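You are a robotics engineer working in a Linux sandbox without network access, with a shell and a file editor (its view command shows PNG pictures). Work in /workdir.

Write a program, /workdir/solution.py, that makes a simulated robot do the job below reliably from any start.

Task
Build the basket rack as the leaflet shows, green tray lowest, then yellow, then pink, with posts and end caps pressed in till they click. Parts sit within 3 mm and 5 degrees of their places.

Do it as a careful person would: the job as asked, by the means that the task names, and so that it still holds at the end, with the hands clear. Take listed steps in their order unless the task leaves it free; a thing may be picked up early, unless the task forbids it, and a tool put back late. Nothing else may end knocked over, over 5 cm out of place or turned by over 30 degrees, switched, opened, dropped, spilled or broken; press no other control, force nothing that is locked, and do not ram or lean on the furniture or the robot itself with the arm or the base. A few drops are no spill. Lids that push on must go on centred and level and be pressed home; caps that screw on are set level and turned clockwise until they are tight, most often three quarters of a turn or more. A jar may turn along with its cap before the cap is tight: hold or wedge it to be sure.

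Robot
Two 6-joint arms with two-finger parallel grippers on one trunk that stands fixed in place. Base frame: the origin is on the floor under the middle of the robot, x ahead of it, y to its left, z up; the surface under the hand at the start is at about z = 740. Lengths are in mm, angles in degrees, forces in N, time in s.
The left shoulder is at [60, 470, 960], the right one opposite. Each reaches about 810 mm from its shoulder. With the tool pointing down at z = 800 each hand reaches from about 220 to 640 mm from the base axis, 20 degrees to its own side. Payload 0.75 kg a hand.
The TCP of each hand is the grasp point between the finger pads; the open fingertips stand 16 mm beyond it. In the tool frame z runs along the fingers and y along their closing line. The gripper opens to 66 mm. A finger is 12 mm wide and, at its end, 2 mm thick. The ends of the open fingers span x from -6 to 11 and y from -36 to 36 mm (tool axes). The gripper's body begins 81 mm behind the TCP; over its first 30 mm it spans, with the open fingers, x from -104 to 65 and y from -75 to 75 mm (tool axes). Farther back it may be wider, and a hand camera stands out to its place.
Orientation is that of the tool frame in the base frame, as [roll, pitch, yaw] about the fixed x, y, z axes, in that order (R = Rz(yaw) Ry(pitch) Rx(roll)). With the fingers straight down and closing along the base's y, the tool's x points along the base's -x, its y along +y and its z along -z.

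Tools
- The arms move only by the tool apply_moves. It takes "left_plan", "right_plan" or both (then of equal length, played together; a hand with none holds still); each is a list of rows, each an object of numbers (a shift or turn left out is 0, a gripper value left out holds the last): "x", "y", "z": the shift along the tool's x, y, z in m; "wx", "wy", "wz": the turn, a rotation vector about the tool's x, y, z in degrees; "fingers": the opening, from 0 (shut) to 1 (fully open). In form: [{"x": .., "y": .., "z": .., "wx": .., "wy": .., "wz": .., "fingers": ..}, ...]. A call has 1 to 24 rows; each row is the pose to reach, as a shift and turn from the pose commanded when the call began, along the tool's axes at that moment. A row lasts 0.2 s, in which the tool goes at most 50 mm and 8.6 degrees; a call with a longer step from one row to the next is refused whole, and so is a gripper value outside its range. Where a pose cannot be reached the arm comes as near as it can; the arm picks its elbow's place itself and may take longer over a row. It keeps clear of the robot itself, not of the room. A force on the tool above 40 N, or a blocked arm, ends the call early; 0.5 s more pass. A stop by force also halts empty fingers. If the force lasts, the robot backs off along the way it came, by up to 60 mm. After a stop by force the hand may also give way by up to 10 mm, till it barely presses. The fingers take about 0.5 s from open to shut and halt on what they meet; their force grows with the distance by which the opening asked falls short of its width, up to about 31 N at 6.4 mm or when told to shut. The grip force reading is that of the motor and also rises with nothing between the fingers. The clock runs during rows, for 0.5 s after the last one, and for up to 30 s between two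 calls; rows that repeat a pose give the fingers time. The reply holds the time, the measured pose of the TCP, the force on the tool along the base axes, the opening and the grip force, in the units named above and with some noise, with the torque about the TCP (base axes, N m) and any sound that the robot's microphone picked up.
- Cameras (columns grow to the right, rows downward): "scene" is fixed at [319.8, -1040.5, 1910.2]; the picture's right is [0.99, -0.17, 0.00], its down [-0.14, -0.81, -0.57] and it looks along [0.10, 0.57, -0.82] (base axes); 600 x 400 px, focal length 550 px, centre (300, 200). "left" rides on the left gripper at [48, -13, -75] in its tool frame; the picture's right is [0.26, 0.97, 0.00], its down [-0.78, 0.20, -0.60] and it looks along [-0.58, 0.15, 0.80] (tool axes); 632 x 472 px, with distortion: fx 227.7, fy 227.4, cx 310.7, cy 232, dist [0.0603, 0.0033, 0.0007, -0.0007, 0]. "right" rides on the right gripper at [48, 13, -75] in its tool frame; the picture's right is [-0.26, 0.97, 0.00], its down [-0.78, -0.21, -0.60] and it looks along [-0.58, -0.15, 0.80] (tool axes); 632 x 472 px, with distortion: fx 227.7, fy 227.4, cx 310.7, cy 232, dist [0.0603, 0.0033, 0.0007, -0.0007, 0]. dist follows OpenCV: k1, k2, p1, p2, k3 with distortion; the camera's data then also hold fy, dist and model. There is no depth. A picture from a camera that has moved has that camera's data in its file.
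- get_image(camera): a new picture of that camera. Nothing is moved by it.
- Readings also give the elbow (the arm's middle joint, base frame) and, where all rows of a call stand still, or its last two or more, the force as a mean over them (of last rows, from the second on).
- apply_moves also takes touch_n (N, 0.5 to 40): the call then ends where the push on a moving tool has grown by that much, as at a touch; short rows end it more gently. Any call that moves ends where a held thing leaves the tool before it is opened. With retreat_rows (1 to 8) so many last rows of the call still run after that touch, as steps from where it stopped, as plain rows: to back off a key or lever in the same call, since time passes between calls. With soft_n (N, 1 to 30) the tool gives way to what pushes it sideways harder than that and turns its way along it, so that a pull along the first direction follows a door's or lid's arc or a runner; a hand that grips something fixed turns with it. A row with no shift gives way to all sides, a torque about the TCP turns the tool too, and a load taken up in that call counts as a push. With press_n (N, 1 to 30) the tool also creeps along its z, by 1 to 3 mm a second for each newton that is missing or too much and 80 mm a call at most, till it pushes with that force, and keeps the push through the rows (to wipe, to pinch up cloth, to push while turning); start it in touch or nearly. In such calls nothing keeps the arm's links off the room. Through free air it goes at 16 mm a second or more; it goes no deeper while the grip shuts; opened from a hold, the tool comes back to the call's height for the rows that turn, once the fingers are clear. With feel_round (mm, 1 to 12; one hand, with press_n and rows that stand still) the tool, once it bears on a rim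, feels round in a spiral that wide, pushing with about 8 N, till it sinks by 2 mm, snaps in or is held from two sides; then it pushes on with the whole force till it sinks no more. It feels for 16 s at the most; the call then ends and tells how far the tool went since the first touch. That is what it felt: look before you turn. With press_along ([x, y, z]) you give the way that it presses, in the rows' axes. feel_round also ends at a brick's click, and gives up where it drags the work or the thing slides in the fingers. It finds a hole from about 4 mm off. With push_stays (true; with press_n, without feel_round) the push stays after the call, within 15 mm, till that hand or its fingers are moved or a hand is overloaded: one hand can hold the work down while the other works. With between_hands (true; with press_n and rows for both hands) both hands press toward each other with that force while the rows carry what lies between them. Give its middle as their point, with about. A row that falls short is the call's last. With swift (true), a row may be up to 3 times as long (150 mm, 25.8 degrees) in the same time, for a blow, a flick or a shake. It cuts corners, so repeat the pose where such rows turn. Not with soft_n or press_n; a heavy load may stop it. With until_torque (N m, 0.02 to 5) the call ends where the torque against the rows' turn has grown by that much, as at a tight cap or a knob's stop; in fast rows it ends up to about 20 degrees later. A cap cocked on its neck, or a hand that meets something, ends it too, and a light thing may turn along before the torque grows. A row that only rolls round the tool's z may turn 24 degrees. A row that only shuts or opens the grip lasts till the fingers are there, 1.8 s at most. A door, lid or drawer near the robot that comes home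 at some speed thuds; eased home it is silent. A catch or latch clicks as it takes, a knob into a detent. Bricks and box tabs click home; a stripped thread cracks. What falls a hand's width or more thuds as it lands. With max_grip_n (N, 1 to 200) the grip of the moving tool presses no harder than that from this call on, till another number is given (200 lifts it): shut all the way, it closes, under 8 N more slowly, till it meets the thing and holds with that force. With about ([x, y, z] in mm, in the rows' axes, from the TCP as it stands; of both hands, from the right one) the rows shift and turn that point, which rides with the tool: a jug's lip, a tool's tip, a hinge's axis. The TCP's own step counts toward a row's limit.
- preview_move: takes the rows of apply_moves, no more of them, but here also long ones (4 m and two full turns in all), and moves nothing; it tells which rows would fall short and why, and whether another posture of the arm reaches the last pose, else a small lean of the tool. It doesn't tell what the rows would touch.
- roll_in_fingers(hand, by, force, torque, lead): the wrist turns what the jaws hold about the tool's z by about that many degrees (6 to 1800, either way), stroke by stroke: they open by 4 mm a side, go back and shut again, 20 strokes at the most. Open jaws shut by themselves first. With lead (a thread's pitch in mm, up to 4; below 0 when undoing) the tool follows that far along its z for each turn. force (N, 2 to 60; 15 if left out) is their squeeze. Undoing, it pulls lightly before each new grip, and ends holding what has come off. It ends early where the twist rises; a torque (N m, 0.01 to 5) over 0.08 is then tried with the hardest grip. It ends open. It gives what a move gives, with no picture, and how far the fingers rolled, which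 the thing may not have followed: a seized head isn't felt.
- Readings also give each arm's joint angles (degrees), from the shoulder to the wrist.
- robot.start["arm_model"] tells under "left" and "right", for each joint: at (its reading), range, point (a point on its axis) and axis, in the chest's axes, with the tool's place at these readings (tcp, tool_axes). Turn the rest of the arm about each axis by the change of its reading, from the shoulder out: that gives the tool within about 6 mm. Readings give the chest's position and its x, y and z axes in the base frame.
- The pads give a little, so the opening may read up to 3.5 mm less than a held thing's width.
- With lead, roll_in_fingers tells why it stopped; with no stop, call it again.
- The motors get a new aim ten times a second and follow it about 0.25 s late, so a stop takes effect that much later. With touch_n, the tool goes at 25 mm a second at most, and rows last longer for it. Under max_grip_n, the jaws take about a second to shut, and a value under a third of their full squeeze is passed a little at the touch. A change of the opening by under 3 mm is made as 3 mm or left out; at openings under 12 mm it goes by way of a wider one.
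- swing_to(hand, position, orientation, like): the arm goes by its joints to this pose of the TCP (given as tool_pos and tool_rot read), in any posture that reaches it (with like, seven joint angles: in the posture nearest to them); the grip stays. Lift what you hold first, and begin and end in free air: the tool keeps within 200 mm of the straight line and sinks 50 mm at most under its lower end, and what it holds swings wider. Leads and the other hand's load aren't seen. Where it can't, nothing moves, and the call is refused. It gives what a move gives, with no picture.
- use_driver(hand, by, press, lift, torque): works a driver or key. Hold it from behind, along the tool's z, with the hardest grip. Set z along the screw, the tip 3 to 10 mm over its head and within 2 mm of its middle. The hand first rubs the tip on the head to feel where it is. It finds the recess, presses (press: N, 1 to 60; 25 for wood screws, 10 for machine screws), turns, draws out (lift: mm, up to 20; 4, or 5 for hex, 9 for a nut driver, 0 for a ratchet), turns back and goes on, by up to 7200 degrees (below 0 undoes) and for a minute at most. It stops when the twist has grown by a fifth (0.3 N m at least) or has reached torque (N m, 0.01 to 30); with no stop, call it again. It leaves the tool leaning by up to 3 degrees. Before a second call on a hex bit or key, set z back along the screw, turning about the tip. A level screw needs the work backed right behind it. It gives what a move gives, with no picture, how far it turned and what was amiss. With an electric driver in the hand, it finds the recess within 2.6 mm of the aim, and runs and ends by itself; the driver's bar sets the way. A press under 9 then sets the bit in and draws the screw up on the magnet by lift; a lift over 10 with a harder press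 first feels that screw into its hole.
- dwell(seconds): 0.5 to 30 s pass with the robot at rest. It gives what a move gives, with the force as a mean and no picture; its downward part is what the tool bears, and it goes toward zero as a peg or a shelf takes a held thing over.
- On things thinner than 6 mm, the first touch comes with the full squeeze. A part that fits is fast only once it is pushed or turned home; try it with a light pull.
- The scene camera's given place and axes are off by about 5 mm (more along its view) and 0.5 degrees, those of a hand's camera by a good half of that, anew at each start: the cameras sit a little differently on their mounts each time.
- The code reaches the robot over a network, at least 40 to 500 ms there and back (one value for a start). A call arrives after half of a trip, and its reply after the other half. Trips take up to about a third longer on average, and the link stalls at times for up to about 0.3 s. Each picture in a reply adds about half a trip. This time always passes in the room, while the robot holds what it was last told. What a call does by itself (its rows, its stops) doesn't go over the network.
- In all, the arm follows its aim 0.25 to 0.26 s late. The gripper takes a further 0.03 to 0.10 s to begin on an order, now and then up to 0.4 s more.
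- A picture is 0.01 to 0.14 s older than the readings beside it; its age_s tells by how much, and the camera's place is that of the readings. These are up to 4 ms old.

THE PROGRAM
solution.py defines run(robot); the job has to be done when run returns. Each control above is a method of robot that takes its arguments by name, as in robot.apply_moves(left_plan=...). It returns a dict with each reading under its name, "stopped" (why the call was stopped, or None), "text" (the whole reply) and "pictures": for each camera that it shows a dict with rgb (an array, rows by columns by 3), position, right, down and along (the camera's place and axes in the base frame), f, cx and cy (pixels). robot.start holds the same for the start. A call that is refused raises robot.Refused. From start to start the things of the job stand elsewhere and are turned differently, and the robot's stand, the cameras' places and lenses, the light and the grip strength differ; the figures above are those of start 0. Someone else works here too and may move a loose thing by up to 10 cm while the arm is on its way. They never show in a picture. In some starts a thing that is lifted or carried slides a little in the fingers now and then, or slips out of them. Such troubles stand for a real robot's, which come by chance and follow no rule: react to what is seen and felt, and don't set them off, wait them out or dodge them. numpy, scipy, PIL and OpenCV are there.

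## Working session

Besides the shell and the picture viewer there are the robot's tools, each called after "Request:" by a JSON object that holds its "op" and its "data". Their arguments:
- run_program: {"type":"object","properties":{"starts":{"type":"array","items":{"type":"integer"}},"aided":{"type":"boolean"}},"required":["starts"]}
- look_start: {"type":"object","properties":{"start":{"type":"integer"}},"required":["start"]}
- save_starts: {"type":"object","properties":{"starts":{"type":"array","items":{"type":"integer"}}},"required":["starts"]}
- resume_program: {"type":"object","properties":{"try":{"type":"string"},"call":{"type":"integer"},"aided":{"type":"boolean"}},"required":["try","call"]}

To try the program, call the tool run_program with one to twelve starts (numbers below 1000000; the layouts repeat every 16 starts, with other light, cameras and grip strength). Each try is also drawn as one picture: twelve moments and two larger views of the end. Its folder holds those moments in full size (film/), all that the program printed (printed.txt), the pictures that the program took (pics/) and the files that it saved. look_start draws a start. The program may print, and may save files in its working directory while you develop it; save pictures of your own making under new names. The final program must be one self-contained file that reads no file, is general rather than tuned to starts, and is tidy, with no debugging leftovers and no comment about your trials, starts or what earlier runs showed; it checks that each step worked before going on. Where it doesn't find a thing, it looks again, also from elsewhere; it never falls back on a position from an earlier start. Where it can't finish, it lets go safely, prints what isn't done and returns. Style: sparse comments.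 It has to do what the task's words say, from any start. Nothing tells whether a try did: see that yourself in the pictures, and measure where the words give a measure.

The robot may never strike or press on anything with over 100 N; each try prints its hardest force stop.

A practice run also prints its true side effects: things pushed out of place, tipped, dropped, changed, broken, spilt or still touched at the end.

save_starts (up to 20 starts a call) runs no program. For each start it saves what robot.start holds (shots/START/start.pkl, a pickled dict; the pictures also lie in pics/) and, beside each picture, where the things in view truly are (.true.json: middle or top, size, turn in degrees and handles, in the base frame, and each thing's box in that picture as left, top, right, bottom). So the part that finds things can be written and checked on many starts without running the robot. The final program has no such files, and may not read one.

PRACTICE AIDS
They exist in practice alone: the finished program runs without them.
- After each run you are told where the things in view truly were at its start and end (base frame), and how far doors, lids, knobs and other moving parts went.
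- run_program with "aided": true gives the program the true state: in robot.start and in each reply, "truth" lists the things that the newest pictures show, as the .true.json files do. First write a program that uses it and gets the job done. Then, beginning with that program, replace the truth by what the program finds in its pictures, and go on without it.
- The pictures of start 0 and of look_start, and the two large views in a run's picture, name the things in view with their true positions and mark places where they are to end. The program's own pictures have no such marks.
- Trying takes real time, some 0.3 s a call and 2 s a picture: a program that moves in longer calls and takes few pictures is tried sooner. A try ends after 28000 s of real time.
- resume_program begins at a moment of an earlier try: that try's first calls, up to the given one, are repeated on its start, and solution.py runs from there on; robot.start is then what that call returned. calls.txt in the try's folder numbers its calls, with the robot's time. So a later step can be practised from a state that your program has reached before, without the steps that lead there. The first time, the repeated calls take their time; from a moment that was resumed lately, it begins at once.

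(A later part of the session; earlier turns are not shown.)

```bash
cd /workdir; cat dev/job.py
```

```text
TOUR={'right':[(420,-620,950,0,-22,0),(420,-470,950,10,-22,0),(500,-400,930,-25,-8,0),(410,-310,940,0,-22,0),(390,-170,930,20,-18,0),(490,-230,930,45,0,0),
               (530,-170,930,5,28,0),(540,-270,930,85,30,0),(560,-200,930,45,40,150),(530,-40,930,50,40,150),(480,0,930,55,20,0)],
      'left':[(410,260,950,0,-22,0),(380,120,930,-15,-18,0),(490,190,930,15,-3,0),(540,250,930,-85,30,0),(490,30,930,-45,15,0),
              (560,160,930,-45,40,-150),(470,-60,920,-55,38,-150),(420,0,920,-45,18,0)]}
RING=([(0,0),(0,8.85),(.02,8.85),(.02,0)],); FEET=SOCKETS*[1,1,0]
def angle(A,B): return np.linalg.norm(to_rv(A@B.T))
class Job(World):
    def __init__(s,robot):
        s.bot=Bot(robot); super().__init__([s.bot.arm['right'],s.bot.arm['left']])
        s.busy=s.arms[0]; s.held=s.carried=s.focus=s.intent=None; s.dice=np.random.default_rng(0); s.parked=set(); s.lost=0
    def other(s,arm): return s.arms[arm is s.arms[0]]
    def other_solids(s,arm): return arm_solids(s.other(arm),s.other(arm).q)
    def load(s,arm):
        if s.held and arm is s.busy: return skin_of(s.held.kind,s.held.o,s.held.a)
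    def travel(s,arm,q,w=None):
        way=route(arm,s.room(extra=s.other_solids(arm)),arm.q,q,max(w or 0,arm.width),s.load(arm))
        if not way: raise Fault('no clear way')
        s.parked.discard(arm); arm.follow(way,w and min(1,w/66),False)
    def park(s,arm):
        if arm not in s.parked:
            s.travel(arm,ik(arm.h,[300,SH[arm.h][1]*1.1,1050],DOWN)); s.parked.add(arm)
    def go(s,arm,q,w=None):
        s.park(s.other(arm))
        if not s.held: s.busy=arm
        s.travel(arm,q,w)

    def survey(s):
        views=[]
        for arm in s.arms:
            own=[]
            for pose in TOUR[arm.h]:
                s.go(arm,ik(arm.h,np.array(pose[:3],float),toolR(*pose[3:]))); own.append(arm.look())
            arm.wood=wood_tone(own); views+=own
            for v in own: v.kinds=kinds(v,arm.wood)
        s.study(views)
    def study(s,views):
        trays=np.array([rough_tray(views,c)[1] for c in COLOURS])
        for sure,margin in ((40,4),(8,1.5)):
            seen=[(v,k,find_grid(v,COLOURS[k],*flat(t),sure)) for v in views for k,t in enumerate(trays) if np.hypot(*(v.p[:2]-t[:2]))<420]
            seen=[(v,k,g['R'].T@(v.p-g['p']),g['R'].T@v.R) for v,k,g in seen if g and g['n']>45 and g['margin']>margin]
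            trays,misfit=s.bot.calibrate(seen,trays)
            for v in views: s.bot.arm[v.hand].place(v)
        note('cal',len(misfit),np.sort(misfit)[-4:],trays.ravel())
        s.trays={c:flat(t) for c,t in zip(COLOURS,trays)}; s.edges,s.leaflet,s.holders=furniture(views)
        s.update_parts(views); s.focus=s.trays['green'][0]
    def update_parts(s,views,centre=None):
        near,right,left=s.edges; free=(MAPX>near)&(MAPY>right)&(MAPY<left)&(MAPX<900); cells=np.stack([MAPX,MAPY],-1)
        if s.leaflet is not None: u,w=local(s.leaflet,MAPX,MAPY); free&=(u<-10)|(abs(w)>300)
        away=np.zeros(free.shape) if centre is None else np.hypot(MAPX-centre[0],MAPY-centre[1])
        free&=away<240; seen=lambda z:cv2.erode((top_map(views,z+11,['white'])[1]>.15).astype(np.uint8),np.ones((15,15),np.uint8))>0
        floors=[]; upright=np.ones(free.shape,bool) if s.leaflet is None else (u<-130)|(abs(w)>300)
        for v in views:
            for part in s.fitted(): mask_out(v,outline(part.shape,part.o,UP,v.p)[0])
        for n,(p,R) in enumerate(s.trays[c] for c in COLOURS):
            gap=rect_gap(plan_of(p,R),cells,(128,76)); inside=gap==0; free&=~inside; upright&=gap>20
            if n>=s.top and centre is not None: floors.append((p[2]+GRID_Z,inside&(away<240)))
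        cell=lambda p:tuple(np.clip((p.c[:2]-cells[0,0])//2,0,np.array(free.shape)-1).astype(int))
        for z,area in [(TABLE,free)]+floors:
            area=area&seen(z)
            if not area.any(): continue
            sure=area&(away<170); found=[p for p in find_parts(views,area,upright,z,centre is not None) if sure[cell(p)]]
            s.loose=found+[p for p in s.loose if not sure[cell(p)] and all(np.linalg.norm(p.c-f.c)>15 for f in found)]
        note('parts',sum(p.kind=='post' for p in s.loose),sum(p.kind=='cap' for p in s.loose))
    def vantages(s,arm,c,far=(220,),leans=(0,15,30)):
        """Postures from which the arm's camera has a clear view of a point, past the fingers and their load, with their costs."""
        room=s.room(); home=bearing(c-SH[arm.h]); load=s.load(arm); out=[]
        for turn in (0,-25,25,-50,50):
            for lean in leans:
                for side in (0,) if load is None else (-.55,.55):
                    for dist in far:
                        R=toolR(home+turn,lean); d=R@unit([-.1,side,1]); q=arm.solve(c-d*dist-R@MOUNT[arm.h][0],R)
                        if q is None or (room.posture(arm,q,66 if load is None else 21,load)<[15,TABLE+105]).any(): continue
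                        if room.gap(c-d*np.arange(60,dist,15)[:,None])>3: out.append((strain(q)+abs(turn)/100+abs(q[5])/150+(dist-far[0])/200,q))
        return sorted(out,key=lambda t:t[0])
    def look(s,arm):
        v=arm.look()
        if s.held and arm is s.busy: s.check_held(arm,v); p,R=v.tool; mask_out(v,outline(s.held.shape,p+R@s.held.o,R@s.held.a,v.p)[0])
        return v
    def look_round(s,c,n=3):
        """Pictures of a place from a few well-spread points."""
        arms=[s.busy] if s.held else s.arms; views=[]; c=np.array(c,float)
        options=[(cost+(arm is not s.busy)+.5*s.dice.random(),arm,q) for arm in arms for cost,q in s.vantages(arm,c,(220,300))]
        while options and len(views)<n:
            crowd=lambda arm,q:sum(3*ramp(np.linalg.norm(fk(arm.h,q)[0]-v.tool[0]),140,0) for v in views)
            _,arm,q=options.pop(int(np.argmin([cost+crowd(arm,q) for cost,arm,q in options])))
            s.go(arm,q,None if s.held else 66); views.append(s.look(arm))
        return views
    def see_tray(s,v,colour,pose=None,sure=8,pivot=(0,0,0)):
        p,R=pose or s.trays[colour]; g=find_grid(v,colour,p,R,sure,pivot)
        if not g: note('  grid',colour,None); return None
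        shift=np.linalg.norm(g['p']-p+(g['R']-R)@pivot); note('  grid',colour[0],g['n'],round(g['margin']),round(g['cost']),round(shift,1))
        if g['n']>45 and g['margin']>5 and g['cost']<40 or g['n']>24 and shift<5 and g['margin']>1: return g['p'],g['R']
    def update_trays(s,views):
        """Brings the trays in view up to date, and names them."""
        seen=[]
        for n,colour in list(enumerate(COLOURS))[s.top:]:
            p,R=s.trays[colour]; z=TABLE+TIER*s.top*(n==s.top); score,t=rough_tray(views,colour,z)
            if score<.25: continue
            old=bearing(R[:,0]); t[2]=old+(t[2]-old+90)%180-90
            fits=[find_grid(v,colour,*flat(t,z),30) for v in views]; fits=[g for g in fits if g and g['n']>45 and g['margin']>5 and g['cost']<40]
            if fits: g=max(fits,key=lambda g:g['n']); s.place_tray(colour,g['p'],g['R']); seen.append(colour)
        return seen
    def rescan(s,c):
        views=s.look_round(c); note('rescan',np.array(c),len(views))
        if views: s.update_trays(views); s.update_parts(views,c)
    def search_table(s):
        near,right,left=s.edges
        spots=[np.array([near+x,y,TABLE]) for x in (100,290,470) for y in np.linspace(right+120,left-120,5)]
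        for c in sorted(spots,key=lambda c:np.hypot(*(c-s.focus)[:2])):
            if s.lacking()>s.lost: s.rescan(c)
        s.lost=s.lacking()
    def lacking(s):
        known=[p.kind for p in s.loose+[s.held] if p]+['cap' if n==2 else 'post' for n,k in s.seated]
        return max(0,8-known.count('post'))+max(0,4-known.count('cap'))

    def recheck(s,part,views):
        fit=part.refit(views,(3,3,1.5),3,(12,8,5,3,2))
        if part.kind=='post' and abs(part.a[2])<.7:
            fit=fit.settle(views)
            if fit.good<.7: fit=max(fit,part.settle(views,True),key=lambda p:p.good)
        note('  part',fit.c-part.c,round(fit.good,2),'turned'*bool(fit.a@part.a<0))
        if min(fit.good,fit.refit(views[-1:],(1,1,1),1,(3,2)).good+.1)<.4: raise Fault('the part is not where it was')
        same=fit.a@part.a>.97 and np.linalg.norm(fit.c-part.c)<8; part.o,part.a=fit.o,fit.a
        return same
    def take(s,arm,part,g):
        s.focus=part.c; s.intent=arm,grip_pose(part,g); s.go(arm,g['q'],g['w']); views=[arm.look()]
        if not s.recheck(part,views): return False
        p,R=grip_pose(part,g); arm.line(way_in(g,p,R)[1],R); views.append(arm.look())
        if not s.recheck(part,views): return False
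        for other in s.loose:
            if other is not part and np.linalg.norm(other.c-part.c)<90:
                fit=other.refit(views,(2,2,1),2)
                if fit.good>.45: other.o,other.a=fit.o,fit.a
        found=try_grip(arm,s.room([part]),part,g,g['variants'])
        if not found: return False
        g=found[1]; p,R=grip_pose(part,g); pre=way_in(g,p,R)[1]
        arm.servo(p+(pre-p)*.45,R,n=2,fingers=g['w']/66); e=arm.servo(p,R,step=6)
        if np.linalg.norm(e)>4.5: raise Fault('the fingers did not reach the part')
        arm.grip(0); note('  grip',e,arm.width,round(g['gap'],1))
        if not 16<arm.width<24: raise Fault('the grip missed')
        s.held=held_as(part,g); s.loose.remove(part)
        arm.line(arm.pose()[0]+UP*45,R,step=10,free=False)
        return True
    def check_held(s,arm,v):
        h=s.held; cams=[(v,*arm.eye())]; pivot=-h.o@h.a; c=h.o+pivot*h.a; side=np.cross(h.a,[0,1,0])
        if arm.width<14: raise Fault('the part has left the fingers')
        fit=lambda o,a:fit_round(h.shape,o,a,cams,(2,.7,2),3,pivot,keep=in_sight(-1e9),bias=.15); worth=lambda f:f['good']+.5*f['ends']
        best=fit(h.o,h.a)
        if worth(best)<(1.15 if h.kind=='post' else .9):
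            note('  held poor',round(best['good'],2),round(best['ends'],2))
            starts=[(c+h.a*d+side*e-rv([0,t,0])@h.a*pivot,rv([0,t,0])@h.a) for d in (0,-5,5,-11,11) for e in (0,-4,4) for t in (0,-10,10)]
            best=max([best]+[fit(*t) for t in starts],key=lambda f:worth(f)-.05*(f is not best))
            if h.kind=='post':
                back=max((fit(best['o']+best['a']*(h.long+d),-best['a']) for d in (0,7,-7)),key=worth)
                if worth(back)>worth(best)+.15: best=back
        note('  held',best['o']-h.o,round(np.degrees(np.linalg.norm(best['a']-h.a)),1),round(best['good'],2),round(best['ends'],2))
        turned=best['a']@h.a<0
        if best['good']>.3: h.o,h.a=best['o'],best['a']
        if turned: raise Fault('the post is the wrong way round')
    def find_socket(s,v,H):
        f=fit_round(RING,H,UP,[(v,v.p,v.R)],(2,2,.4),.01,reach=(6,4,3,2),keep=in_sight()); note('  ring',f['o']-H,round(f['good'],2),f['n'])
        return f['n']>11,f['o'] if f['good']>.4 and f['n']>11 else None
    def press(s,arm,most,sink):
        """Pushes straight down, harder and harder, till a snap is heard."""
        q0=arm.qc; per_newton=np.degrees(-jac(arm.h,arm.q)[2]/STIFF); p0=arm.pose()[0]; snaps=s.bot.snaps
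        try:
            for force in range(4,most+1,4):
                arm.send([q0+per_newton*force]*2)
                if s.bot.snaps>snaps or np.linalg.norm(arm.pose()[0]-p0)>sink: break
            note('  press',force,arm.pose()[0]-p0,arm.force); arm.send([q0+per_newton*force/2,q0,q0])
        except Fault: pass
        return s.bot.snaps>snaps
    def seat(s,arm,sockets):
        colour=COLOURS[s.top]; plan=s.plan_socket(arm,s.held,sockets,s.room())[1]
        if not plan: return s.lay(arm,s.other(arm))
        centre=s.trays[colour][0]+UP*GRID_Z; s.focus=centre
        options=s.vantages(arm,centre,(200,250),(0,15,30,42))
        if options:
            s.go(arm,min(options,key=lambda t:t[0]+np.abs(t[1]-plan[2]).sum()/100)[1]); v=s.look(arm); pose=s.see_tray(v,colour)
            if not pose: raise Fault('the rack is not where it was')
            s.place_tray(colour,*pose); plan=s.plan_socket(arm,s.held,sockets,s.room())[1]
            if not plan: return s.lay(arm,s.other(arm))
        k,R0,q=plan; H=s.socket(k); held=s.held; s.intent=arm,(H-R0@held.o,R0); s.go(arm,q); snaps=s.bot.snaps
        def aim(dz,off=0):
            R=rv(np.degrees(np.cross(R0@held.a,UP)))@R0; return H+UP*dz+off-R@held.o,R
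        def error(): p,R=arm.pose(); return p+R@held.o-H
        def measure():
            nonlocal H
            v=s.look(arm); pose=s.see_tray(v,colour)
            if pose: s.place_tray(colour,*pose)
            shown,ring=s.find_socket(v,s.socket(k))
            if shown and not pose and ring is None: raise Fault('the socket is not where it was')
            H=s.socket(k) if ring is None else ring
        arm.line(*aim(30)); arm.line(*aim(13),step=8); measure()
        for off in ((0,0,0),(0,0,0),(1.2,0,0),(-1.2,0,0),(0,1.2,0),(0,-1.2,0)):
            arm.line(*aim(5,off),step=6); measure(); arm.servo(*aim(4,off),tol=np.array([.9,.9,2]),n=3)
            e=error(); arm.path([aim(dz,off) for dz in (1,-.5,-1.5,-2.5,-5.5)],step=1.5,free=False); note('  in',e,error(),arm.force)
            if error()[2]<-2.8: break
            arm.line(*aim(6),step=4,free=False)
        else: raise Fault('the part does not enter the socket')
        s.press(arm,GRIP_PRESS,5); p,R=arm.pose(); s.held=None; arm.grip(32); arm.line(p-R[:,2]*38+UP*8,R,step=10,free=False)
        for _ in range(3):
            if s.bot.snaps==snaps: s.press_home(arm,s.standing(arm,held.kind,H),R)
        if s.bot.snaps==snaps: s.loose.append(s.standing(arm,held.kind,H)); raise Fault('the part does not click')
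        s.seated.add((s.top,k))
    def standing(s,arm,kind,H):
        v=arm.look(); shape=Part(kind,H,UP).shape
        f=fit_round(shape,H-UP*6,UP,[(v,v.p,v.R)],(.7,.7,1.5),3,keep=in_sight(H[2]+1)); note('  stands',f['o']-H,np.degrees(f['a'][:2]),round(f['good'],2))
        if f['good']<.3: raise Fault('the part has left its socket')
        return Part(kind,f['o'],f['a'])
    def press_home(s,arm,part,R):
        """Presses a part that stands in its socket on its top, with shut fingers."""
        corner=TIPS[(TIPS@R[2]).argmin()]; depth=5 if part.kind=='post' else 0; back=arm.pose()[0]
        p=part.o+part.a*part.long+unit(R[:,2]*[1,1,0])*depth*.5-R@corner; above=np.r_[back[:2],p[2]+14]
        arm.line(above,R); arm.grip(0); arm.servo(p+UP*8,R,tol=1,n=3); arm.servo(p+UP*2,R,n=2,step=4); arm.line(p-UP*(depth+1.5),R,step=2,free=False)
        note('  touch',arm.pose()[0]-p,arm.force); s.press(arm,32,8); arm.line(p+UP*14,R,step=6,free=False); arm.line(above,R); arm.grip(32); arm.line(back,R)
    def fetch(s,arm,part,g,k):
        if s.take(arm,part,g): s.seat(arm,[k])
    def relay(s,arm,part,g,taker):
        if s.take(arm,part,g): s.lay(arm,taker)
    def lay(s,arm,taker):
        s.look(arm); plan=s.plan_lay(arm,s.held,taker)[1] or s.plan_lay(arm,s.held,arm)[1]
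        if not plan: raise Fault('no place to lay the part')
        p,R,part=plan; s.focus=part.c; s.intent=arm,(p,R); s.go(arm,arm.solve(p+UP*60,R)); s.look(arm)
        R=rv(np.degrees(np.cross(R@s.held.a,part.a)))@R; p=part.o-R@s.held.o; p[2]=max(p[2]+.3,TABLE+1.5-(jaws(21)@R[2]).min())
        arm.line(p+UP*10,R); arm.servo(p,R,step=4,n=2); s.held=None; s.loose.append(part); arm.grip(32); arm.line(p+UP*60,R,step=10)
        s.recheck(part,[arm.look()])

    def take_tray(s,colour,arm,grip,goal):
        stacking=goal[0][2]>TABLE+50; eye=None; s.intent=arm,grip.tool(*s.trays[colour])
        if stacking:
            eye=s.watch(arm,colour,grip,goal); turn=Rz(180*(goal[1][:,0]@s.trays[COLOURS[s.top]][1][:,0]<0)); p,R=s.trays[COLOURS[s.top]]
            goal=flat(plan_of(p,R@turn),p[2]+TIER+32)
        s.focus=s.trays[colour][0]; way,R=rim_way(grip,s.trays[colour]); s.busy=arm
        (s.travel if stacking else s.go)(arm,arm.solve(way[3],R),grip.w)
        for k in (2,1):
            pose=s.see_tray(arm.look(),colour)
            if not pose: raise Fault('the tray is not where it was')
            moved=np.linalg.norm(pose[0]-s.trays[colour][0])>8; s.place_tray(colour,*pose)
            if moved: return
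            way,R=rim_way(grip,pose); arm.servo(way[k],R,tol=1.5,n=2)
        e=arm.servo(way[0],R,tol=1,step=7,n=3); arm.grip(0); note('  rim',e,arm.width,arm.force)
        if not 3<arm.width<(19 if grip.drag else 15): raise Fault('the grip missed the rim')
        start=s.trays[colour]; s.carried=colour,grip,arm.bias; s.rest=start
        if not grip.drag:
            arm.gain=.6; arm.line(way[0]+UP*30,R,step=6); s.check_carried(arm,colour,grip)
            start=flat(plan_of(*start),start[0][2]+30)
        s.haul_to(arm,colour,grip,start,goal if stacking or grip.drag else (goal[0]+UP*20,goal[1]))
        if stacking: s.lower_on_posts(arm,eye,colour,grip,turn)
        elif not grip.drag: s.set_down(arm,colour,grip,goal)
        s.let_go(arm)
        pose=s.see_tray((eye or arm).look(),colour,sure=15)
        if not pose: raise Fault('the tray is not where it was put')
        s.place_tray(colour,*pose); note('  put',pose[0],to_rpy(pose[1]))
        if stacking:
            e=s.leg_errors(pose,turn); note('  legs',e.ravel())
            if np.abs(e).max()<2.5: s.top+=1
    def set_down(s,arm,colour,grip,goal):
        s.check_carried(arm,colour,grip); arm.line(*grip.tool(goal[0]+UP*8,goal[1]),step=6); arm.line(*grip.tool(*goal),step=4,free=False)
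    def put_back(s,arm):
        colour,grip,_=s.carried; p,R=grip.tray(*arm.pose()); clear=flat(plan_of(p,R),max(p[2]+10,s.perch(colour)[0][2]*(s.tray_gap(s.rack,plan_of(p,R))<10)))
        arm.line(*grip.tool(*clear),step=4,free=False); s.haul_to(arm,colour,grip,clear,(s.rest[0]+UP*20,s.rest[1])); s.set_down(arm,colour,grip,s.rest)
    def let_go(s,arm):
        colour,grip,arm.bias=s.carried; s.place_tray(colour,*grip.tray(*arm.pose())); s.focus=s.trays[colour][0]; s.carried=None
        arm.grip(grip.w); p,R=arm.pose(); arm.line(p-R[:,2]*48,R,step=8); arm.line(p-R[:,2]*48+UP*35,R)
    def haul_to(s,arm,colour,grip,start,goal):
        cost,Q=haul(arm,s.room([colour],extra=s.other_solids(arm)),grip,start,goal); note('  haul',round(cost,1))
        if Q is None: raise Fault('no clear way for the tray')
        arm.follow([arm.exact(*arm.nominal(q),q,2) for q in Q[1:]],free=not grip.drag)
    def check_carried(s,arm,colour,grip):
        v=arm.look(); p,R=grip.tray(*v.tool); c=p+R@grip.pivot
        for droop in (0,8,16):
            Rd=R@rv([0,-droop*np.sign(grip.pivot[0]),0]); pose=s.see_tray(v,colour,(c-Rd@grip.pivot,Rd),4,grip.pivot)
            if pose: break
        else: raise Fault('the tray is not in the hand')
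        p,R=v.tool; note('  carried',to_rv(grip.R.T@R.T@pose[1])); grip.p,grip.R=R.T@(pose[0]-p),R.T@pose[1]
    def watch(s,arm,colour,grip,goal):
        """Sets the other hand where its camera sees the rack's top and the tray that is to come."""
        eye=s.other(arm); top=COLOURS[s.top]; s.focus=s.trays[top][0]
        Q=haul(arm,s.room([colour]),grip,s.trays[colour],goal)[1]; c=goal[0]-UP*75; skin=grip.skin()
        aside=lambda room:all(room.posture(arm,q,12,skin)[0]>=20 for q in Q[::-2])
        options=[q for cost,q in s.vantages(eye,c,(300,340,380,420),(42,50,58)) if aside(Room(arm_solids(eye,q)))]
        if not options: eye=arm; options=[q for cost,q in s.vantages(arm,c,(220,300))]
        if not options: raise Fault('no place to see the rack from')
        s.go(eye,options[0],66); pose=s.see_tray(eye.look(),top)
        if not pose: raise Fault('the rack is not where it was')
        s.place_tray(top,*pose)
        return eye
    def leg_errors(s,pose,turn):
        p,R=s.trays[COLOURS[s.top]]
        return pose[0]+FEET@pose[1].T-p-(FEET+UP*TIER)@(R@turn).T
    def lower_on_posts(s,arm,eye,colour,grip,turn):
        """The far legs go in first: the grip lets that end ride on the posts under the tray's own weight till it drops in."""
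        top=COLOURS[s.top]; end=-np.sign(grip.pivot[0]); far=FEET[:,0]*end>0
        def measure(hanging):
            v=eye.look(); p,R=arm.pose(); below=s.see_tray(v,top)
            pose=s.see_tray(v,colour,grip.tray(p,R)) or s.see_tray(arm.look(),colour,grip.tray(p,R),6,grip.pivot)
            if not pose: raise Fault('the tray is not in the hand')
            if below: s.place_tray(top,*below)
            if hanging: grip.p,grip.R=R.T@(pose[0]-p),R.T@pose[1]
            e=s.leg_errors(pose,turn); note('  legs',e[~far].mean(0),e[far].mean(0),'roll',round(e[0,2]-e[1,2],1),arm.force); return e
        def aim(near,away,off=(0,0,0)):
            p,R=s.trays[top]
            return grip.tool(p+R[:,2]*(TIER+(near+away)/2)+off,R@turn@Ry(end*np.degrees((near-away)/252)))
        def stir(near,away,r): return [aim(near,away,Rz(t)[:,0]*r) for t in range(0,720,60)]+[aim(near,away)]
        measure(True)
        for attempt in range(5):
            arm.line(*aim(24,20),step=6); measure(True); arm.servo(*aim(20,15),n=3,step=6); measure(True)
            arm.line(*aim(16,1),step=2,free=False)
            for r in (0,1.5,2.5):
                if r: arm.path(stir(16,1,r),step=3,free=False)
                if measure(False)[far,2].max()<7: break
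            else: continue
            arm.path([aim(z,0) for z in (13,11,10,9,6)],step=2,free=False)
            for r in (0,1.5,2.5):
                if r: arm.path(stir(7,0,r)+[aim(6,0)],step=3,free=False)
                if measure(False)[:,2].max()<8.7: break
            else: continue
            arm.line(*aim(-1,-1),step=2,free=False)
            if measure(False)[:,2].max()<5: return
        raise Fault('the legs do not enter the posts')

    def recover(s):
        arm=s.busy
        if s.intent: s.intent[0].mishaps.append(s.intent[1]); s.intent=None
        if s.held and arm.width<14: s.held=None; s.focus=np.r_[arm.pose()[0][:2],TABLE]
        if s.carried:
            if arm.width>3 and not s.carried[1].drag:
                try: s.put_back(arm)
                except Fault as fault: note('FAULT',fault)
            s.let_go(arm)
        else:
            if not s.held: arm.grip(max(arm.width,30))
            p,R=arm.pose()
            for step in (UP*45,UP*30-R[:,2]*25,-R[:,2]*30):
                if arm.solve(p+step,R) is not None: arm.line(p+step,R,step=10); break
        s.rescan(s.focus)
    def build(s):
        s.survey(); troubled=False
        for _ in range(60):
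            checkpoint(s)
            try:
                if troubled: troubled=False; s.recover()
                if len(s.seated)==12: break
                if s.held: s.seat(s.busy,s.far_first()) if s.held.kind==s.kind else s.lay(s.busy,s.busy); continue
                s.search_table(); move=s.next_move()
                if not move: break
                describe(move); getattr(s,move[0])(*move[1:])
            except Fault as fault: note('FAULT',fault); troubled=True; faults(s)
        for arm in s.arms: s.park(arm)
GRIP_PRESS=28
```

```bash
cd /workdir; cat dev/world.py dev/dbg.py
```

```text
COLOURS=('green','yellow','pink')
def rect_gap(t,P,half=(140,88)):
    u,v=local(t,P[...,0],P[...,1]); return np.hypot(np.maximum(abs(u)-half[0],0),np.maximum(abs(v)-half[1],0))
def rect_edge(t,half=(140,88)): return block([-half[0],-half[1]],half,15)@Rz(t[2])[:2,:2].T+t[:2]
def over(x,a,scale): return max(0,(x-a)/scale)**2
def spans(P): return np.array([np.hypot(*(P[...,:2]-SH[h][:2]).T) for h in SH])
class World:
    """What is known of the things on the table, and the choice of the next move."""
    def __init__(s,arms):
        s.arms=arms; s.trays={}; s.loose=[]; s.seated=set(); s.top=0; s.holders=[]; s.leaflet=None; s.edges=None; s.site=None
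    @property
    def rack(s): return plan_of(*s.trays[COLOURS[s.top]])
    @property
    def kind(s): return 'cap' if s.top==2 else 'post'
    def socket(s,k): p,R=s.trays[COLOURS[s.top]]; return p+R@SOCKETS[k]
    def fitted(s): return [Part('cap' if n==2 else 'post',s.trays[COLOURS[n]][0]+s.trays[COLOURS[n]][1]@SOCKETS[k]-UP*SPIGOT,UP) for n,k in s.seated]
    def vacant(s): return [k for k in range(4) if (s.top,k) not in s.seated]
    def place_tray(s,colour,p,R):
        n=COLOURS.index(colour); s.trays[colour]=p,R
        if n<=s.top:
            for i in range(s.top+1):
                if i!=n: s.trays[COLOURS[i]]=flat(plan_of(p,R),p[2]+(i-n)*TIER)
    def room(s,skip=(),tiers=0,extra=()):
        """The things in the way; with tiers, as they will be when the rack has so many trays and their posts."""
        S=list(extra)+[slab(*flat(t),[0,0,12],[100,17,12]) for t in s.holders]+[slab(*flat(t),[0,0,1],[115,17,1]) for t in s.holders]
        if s.leaflet is not None:
            p,R=flat(s.leaflet); S+=[slab(p,R@Ry(26),[20,0,148],[20,212,152],-8),slab(p,R,[130,0,60],[75,212,60],-8)]
        trays,seated=s.trays,s.seated
        if tiers: trays={**trays,**{COLOURS[n]:flat(s.site,TABLE+n*TIER) for n in range(tiers)}}; seated=[(n,k) for n in range(min(tiers,2)) for k in range(4)]
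        S+=[slab(p,R,c,half) for colour,(p,R) in trays.items() if colour not in skip for c,half in TRAY]
        for n,k in seated:
            p,R=trays[COLOURS[n]]; S.append(solid_of(Part('cap' if n==2 else 'post',p+R@SOCKETS[k]-UP*SPIGOT,UP)))
        S+=[solid_of(p) for p in s.loose if p not in skip and not (tiers>1 and p.kind=='post' and (p.a[2]>.7 or COLOURS[2] in skip))]
        return Room(S)
    def fixed_gap(s,t):
        """Room between a tray at t and the holders, the leaflet and the table's edges."""
        E=rect_edge(t); near,right,left=s.edges
        gaps=[rect_gap(h,E,(115,17)).min() for h in s.holders]+[E[:,0].min()-near,near+680-E[:,0].max(),E[:,1].min()-right+8,left-E[:,1].max()+8]
        if s.leaflet is not None: gaps.append(rect_gap(s.leaflet+np.r_[Rz(s.leaflet[2])[:2,0]*100,0],E,(100,212)).min()-8)
        return min(gaps)
    def part_gap(s,t,part): return rect_gap(t,part.o+part.a*np.linspace(0,part.long,5)[:,None]).min()-11
    def tray_gap(s,t,other): return rect_gap(t,np.vstack([rect_edge(other),other[:2]])).min()
    def site_cost(s,t):
        p,R=flat(t); rims=spans(p+np.array([[-135,0,0],[135,0,0]])@R.T).min(1)
        cost=sum(over(d,680,25) for d in spans(p+SOCKETS@R.T).min(0))+sum(over(d,630,30) for d in rims)+over(-s.fixed_gap(t),-45,25)+over(t[1]+450,s.edges[2],10)
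        cost+=sum(2.5*(g<8)+.4*(g<45) for g in (s.part_gap(t,part) for part in s.loose))
        return cost+sum(2*(s.tray_gap(t,plan_of(*s.trays[c]))<15) for c in COLOURS[1:])
    def choose_site(s):
        sites=[np.array([x,y,-90.]) for x in np.arange(460,700,10) for y in np.arange(-160,120,10)]
        best=min((t for t in sites if s.fixed_gap(t)>12),key=s.site_cost,default=s.rack)
        s.site=best if s.site_cost(best)+2<s.site_cost(s.rack) else s.rack
    def plan_fetch(s,parts,sockets):
        """Cheapest way to take one of the parts straight to one of the sockets: cost, arm, part, grip."""
        ranks=sorted((p for p in s.loose if p.kind==s.kind),key=lambda p:p.c[1]); best=12,None; room=s.room(); seats={}
        def onward(arm,held):
            key=arm.h,held.o.round().tobytes(),held.a.round(2).tobytes()
            if key not in seats: seats[key]=s.plan_socket(arm,held,sockets,room)[0]
            return seats[key]
        for part in parts:
            for arm in s.arms:
                leftish=(ranks.index(part)+.5)/len(ranks); bias=2*(1-leftish if arm.h=='left' else leftish)
                if np.hypot(*(part.c-SH[arm.h])[:2])>790: continue
                cost,g=plan_grip(arm,s.room([part]),part,lambda held:onward(arm,held),best[0]-bias)
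                if g: best=cost+bias,(arm,part,g)
        return best[1]
    def plan_socket(s,arm,held,sockets,room):
        for k in sockets:
            if np.hypot(*(s.socket(k)-SH[arm.h])[:2])<790:
                cost,R,q=plan_seat(arm,room,held,s.socket(k))
                if R is not None: return cost+blindness(arm,held),(k,R,q)
        return np.inf,None
    def far_first(s):
        return sorted(s.vacant(),key=lambda k:-spans(s.socket(k)).min())
    def hemmed_in(s):
        """Parts that no hand could take once the rack stands."""
        return [p for p in s.loose if s.part_gap(s.site,p)<130 and not any(plan_grip(arm,s.room([p],3),p,limit=5)[1] for arm in s.arms)]
    def plan_lay(s,arm,held,taker,skip=()):
        """A clear spot to lay a held part down where the arm taker can take it well: cost, tool pose, part."""
        near,right,left=s.edges; room=s.room(skip); later=s.room(skip,3); spots=[]
        for x in np.arange(near+50,near+400,15):
            for y in np.arange(right+80,left-60,20):
                c=np.array([x,y,TABLE+11]); far=max(np.hypot(*(c-SH[a.h])[:2]) for a in (arm,taker)); close=np.hypot(*(c-SH[arm.h])[:2])
                gap=min(room.gap(c[None],80),rect_gap(s.site,c)-50,x-near)
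                if far<680 and gap>28: spots.append((over(far,480,100)+over(-close,-380,80)+over(-gap,-80,30),len(spots),c))
        best=np.inf,None; down=np.cross(held.a,[0,1,0]); down=unit(down*np.sign(down[2]))
        for cost,_,c in sorted(spots)[:40]:
            if cost>=best[0]: break
            if held.kind=='cap' and held.a[2]<0: ways=[(R,Part('cap',c-UP*11,UP)) for R in turns(held,UP)[::2]]
            else:
                axes=[Rz(az)[:,0] for az in range(0,360,20)]; own=np.column_stack([held.a,down,np.cross(held.a,down)])
                ways=[(np.column_stack([a,-UP,np.cross(a,-UP)])@own.T,Part(held.kind,c-a*held.long/2,a)) for a in axes]
            for R,part in ways:
                p=part.o-R@held.o; p[2]=max(p[2],TABLE+1.5-(jaws(21)@R[2]).min()); Q=[arm.solve(t,R) for t in (p,p+UP*60)]
                if any(q is None for q in Q) or np.ptp(Q,axis=0).max()>45: continue
                skin=skin_of(part.kind,part.o,part.a); gap=min(room.gap(skin,40),skin[:,0].min()-near)
                total=cost+strain(Q[0])+arm.regret(p,R)+squeeze(gap-14)+squeeze(room.hand(arm.h,p,R,34)-4)
                if total<best[0]:
                    more,g=plan_grip(taker,later,part,limit=min(4,best[0]-total))
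                    if g: best=total+more,(p,R,part)
        return best
    def plan_relay(s,parts,taker=None):
        """Cheapest way to lay one of the parts down in a better place: arm, part, grip, taker."""
        best=20,None
        for part in parts:
            for arm in s.arms:
                to=taker or arm; lays={}
                def onward(held):
                    key=round(np.degrees(np.arccos(held.a[2]))),held.a[0]>0
                    if key not in lays: lays[key]=s.plan_lay(arm,held,to,[part])[0]
                    return lays[key]
                if np.hypot(*(part.c-SH[arm.h])[:2])>790: continue
                cost,g=plan_grip(arm,s.room([part]),part,onward,best[0])
                if g: best=cost,(arm,part,g,to)
        return best[1]
    def perch(s,colour): return flat(s.site,TABLE+COLOURS.index(colour)*TIER+32)
    def plan_carry(s,colour,goal,start=None,room=None,limit=12):
        """Cheapest way to take a tray to a goal: cost, (arm, grip, goal)."""
        start=start or s.trays[colour]; room=room or s.room([colour]); best=limit,None
        grips=[(1+.4*(abs(lean)>20),RimGrip(side,lean,LOCK)) for side in (0,180) for lean in (20,-20,35,-35)]
        if max(start[0][2],goal[0][2])<TABLE+5:
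            grips+=[(.3+abs(along)/100+abs(lean)/100,RimGrip(side,lean,8,along)) for side in (0,90,180,270) for lean in (5,-5,30,-30) for along in (0,40,-40)]
            grips+=[(1.5+abs(along)/100,RimGrip(side,lean,28,along)) for side in (90,270) for lean in (5,-5) for along in (0,40,-40)]
        options=[]
        for arm in s.arms:
            for extra,grip in grips:
                for end in (goal,(goal[0],goal[1]@Rz(180))):
                    turn=np.linalg.norm(to_rv(start[1].T@end[1]))
                    if turn<(100 if grip.drag else 150): options.append((extra+turn/90,len(options),arm,grip,end))
        for cost,_,arm,grip,end in sorted(options):
            for pose in (start,end):
                if cost<best[0]: cost+=rim_cost(arm,room,grip,pose)
            if cost<best[0]: cost+=haul(arm,room,grip,start,end)[0]
            if cost<best[0]: best=cost,(arm,grip,end)
        return best
    def plan_shift(s,colour,avoid=()):
        """A move of a tray to a clear place from which it can be lifted onto the rack."""
        now=plan_of(*s.trays[colour]); others=[plan_of(*s.trays[c]) for c in COLOURS if c!=colour]+[s.site]; goals=[]
        square=now[2]-(now[2]+180)%180+90
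        for yaw in {now[2],square,(now[2]+square)/2}:
            for dx in range(-240,121,15):
                for dy in range(-240,241,15):
                    t=np.array([now[0]+dx,now[1]+dy,yaw]); p,R=flat(t); rim=spans(p+np.array([[-135,0,0],[135,0,0]])@R.T).min()
                    cost=np.hypot(dx,dy)/150+abs(yaw-square)/60+over(rim,560,40)+over(-rim,-400,40)
                    if cost>8 or np.hypot(dx,dy)<30: continue
                    gap=min(s.fixed_gap(t),*(s.tray_gap(t,o)-4 for o in others))
                    if gap>2: gap=min([gap]+[s.part_gap(t,part) for part in s.loose])
                    if gap>2: goals.append((cost+over(-gap,-35,16),len(goals),t))
        best=np.inf,None; tried=[]; later=s.room([colour],COLOURS.index(colour))
        for cost,_,t in sorted(goals):
            if cost+2>=best[0] or len(tried)>14: break
            if any(np.abs(t-o).max()<25 for o in tried): continue
            tried.append(t); then,onward=s.plan_carry(colour,s.perch(colour),flat(t),later)
            first,move=s.plan_carry(colour,flat(t)) if onward else (0,None)
            if move and cost+first+then<best[0]: best=cost+first+then,move
        return best[1]
    def next_move(s):
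        """The next thing to do, as the name of a Job method and its arguments."""
        if s.top==0 and not s.seated:
            if s.site is None: s.choose_site()
            if np.hypot(*(s.site-s.rack)[:2])>15:
                for colour in COLOURS[1:]:
                    if s.tray_gap(s.site,plan_of(*s.trays[colour]))<10:
                        move=s.plan_shift(colour)
                        if move: return 'take_tray',colour,*move
                move=s.plan_relay([p for p in s.loose if s.part_gap(s.site,p)<6])
                if move: return 'relay',*move
                move=s.plan_carry('green',flat(s.site))[1]
                if move: return 'take_tray','green',*move
        s.site=s.rack; order=s.far_first(); parts=[p for p in s.loose if p.kind==s.kind]; urgent=s.hemmed_in() if s.top<2 else []
        first=[p for p in urgent if p in parts]
        for k in order:
            move=s.plan_fetch(first,[k])
            if not move and len(order)-order.index(k)<=2:
                move=s.plan_relay(urgent)
                if move: return 'relay',*move
            move=move or s.plan_fetch(parts,[k])
            if move: return 'fetch',*move,k
            taker=min(s.arms,key=lambda a:np.linalg.norm(s.socket(k)-SH[a.h])); move=s.plan_relay(parts,taker)
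            if move: return 'relay',*move
        if order or s.top==2: return None
        move=s.plan_relay(urgent)
        if move: return 'relay',*move
        colour=COLOURS[s.top+1]; move=s.plan_carry(colour,s.perch(colour))[1] or s.plan_shift(colour)
        return move and ('take_tray',colour,*move)

import base64
LOG=[]; BOT=[None]; STATES=[]; NF=[0]; VERB=0; MAXF=6; STOP=None
def note(*a):
    np.set_printoptions(precision=1,suppress=True,linewidth=250)
    b=BOT[0]; l=' '.join(str(x) for x in a); l=' '.join(l.split()).replace('[ ','[').replace(' ]',']')
    LOG.append(f"{len(b.log) if b else 0}/{len(b.views) if b else 0} {l}")
    if VERB or l.startswith(('FAULT','END')): print(LOG[-1])
def describe(m):
    if m[0]=='take_tray': note('== tray',m[1],m[2].h,'drag'*m[3].drag,m[3].pivot,m[4][0])
    else: note('==',m[0],m[1].h,m[2].kind,m[2].c,m[2].a,{k:m[3][k] for k in ('lean','flip','along','deep','w','aside')},m[4] if m[0]=='fetch' else m[4].h)
def state(s):
    P=lambda p:p and (p.kind,p.o,p.a)
    return dict(calls=len(s.bot.log),trays=dict(s.trays),loose=[P(p) for p in s.loose],held=P(s.held),seated=set(s.seated),top=s.top,holders=s.holders,leaflet=s.leaflet,edges=s.edges,site=s.site,
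                busy=s.busy.h,parked=[a.h for a in s.parked],arms={a.h:(a.x,a.wood,a.qc) for a in s.arms},bias={a.h:a.bias for a in s.arms},focus=s.focus)
class Done(Exception): pass
def checkpoint(s):
    STATES.append(state(s)); open('notes.txt','w').write('\n'.join(LOG)+'\n')
    if STOP and STOP(s,len(STATES)): raise Done()
def faults(s):
    NF[0]+=1
    if NF[0]>=MAXF: raise Done()
def restore(s,d):
    for k in ('trays','seated','top','holders','leaflet','edges','site','focus'): setattr(s,k,d[k])
    s.loose=[Part(*p) for p in d['loose']]; s.held=d['held'] and Part(*d['held']); s.busy=s.bot.arm[d['busy']]; s.parked={s.bot.arm[h] for h in d['parked']}
    for a in s.arms: a.x,a.wood,a.qc=d['arms'][a.h]; a.bias=d.get('bias',{}).get(a.h,a.bias)
    s.bot.log=[None]*d['calls']
cv2.setNumThreads(1)
def pack(v): return v if isinstance(v,dict) else {k:(cv2.imencode('.png',x)[1] if k=='rgb' else x) for k,x in v.__dict__.items() if k not in ('hue','tint','kinds','open')}
def keep(s,v):
    s.views.append(v)
    if len(s.views)>20 or STATE: s.views[:-1]=[pack(t) for t in s.views[:-1]]
def save(s): pickle.dump((s.log,[pack(v) for v in s.views],{h:a.x for h,a in s.arm.items()}),open('log.pkl','wb'))
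Bot.keep=keep; Bot.save=save
STATE=None; MOVES=[]
_follow=Arm.follow
def follow(s,Q,fingers=None,free=True):
    p0=s.pose()[0]; q0=s.q; c0=s.qc.copy(); b=s.bias.copy(); _follow(s,Q,fingers,free)
    MOVES.append(dict(h=s.h,call=len(s.b.log),free=free,bias=b,p0=p0,p=fkx(s.h,Q[-1],s.x)[0],p1=s.pose()[0],q0=q0,c0=c0,q1=s.q,c1=s.qc.copy(),qt=Q[-1]))
Arm.follow=follow
def run(robot):
    job=Job(robot); BOT[0]=job.bot
    if STATE: job.survey=lambda:restore(job,pickle.loads(base64.b64decode(STATE)))
    try: job.build()
    except Done: pass
    finally:
        note('END seated',len(job.seated),'top',job.top,'faults',NF[0],'t',job.bot.last['time_s'],'cpu',round(time.process_time()))
        open('notes.txt','w').write('\n'.join(LOG)+'\n'); pickle.dump(STATES,open('states.pkl','wb')); pickle.dump(MOVES,open('moves.pkl','wb')); job.bot.save()
```

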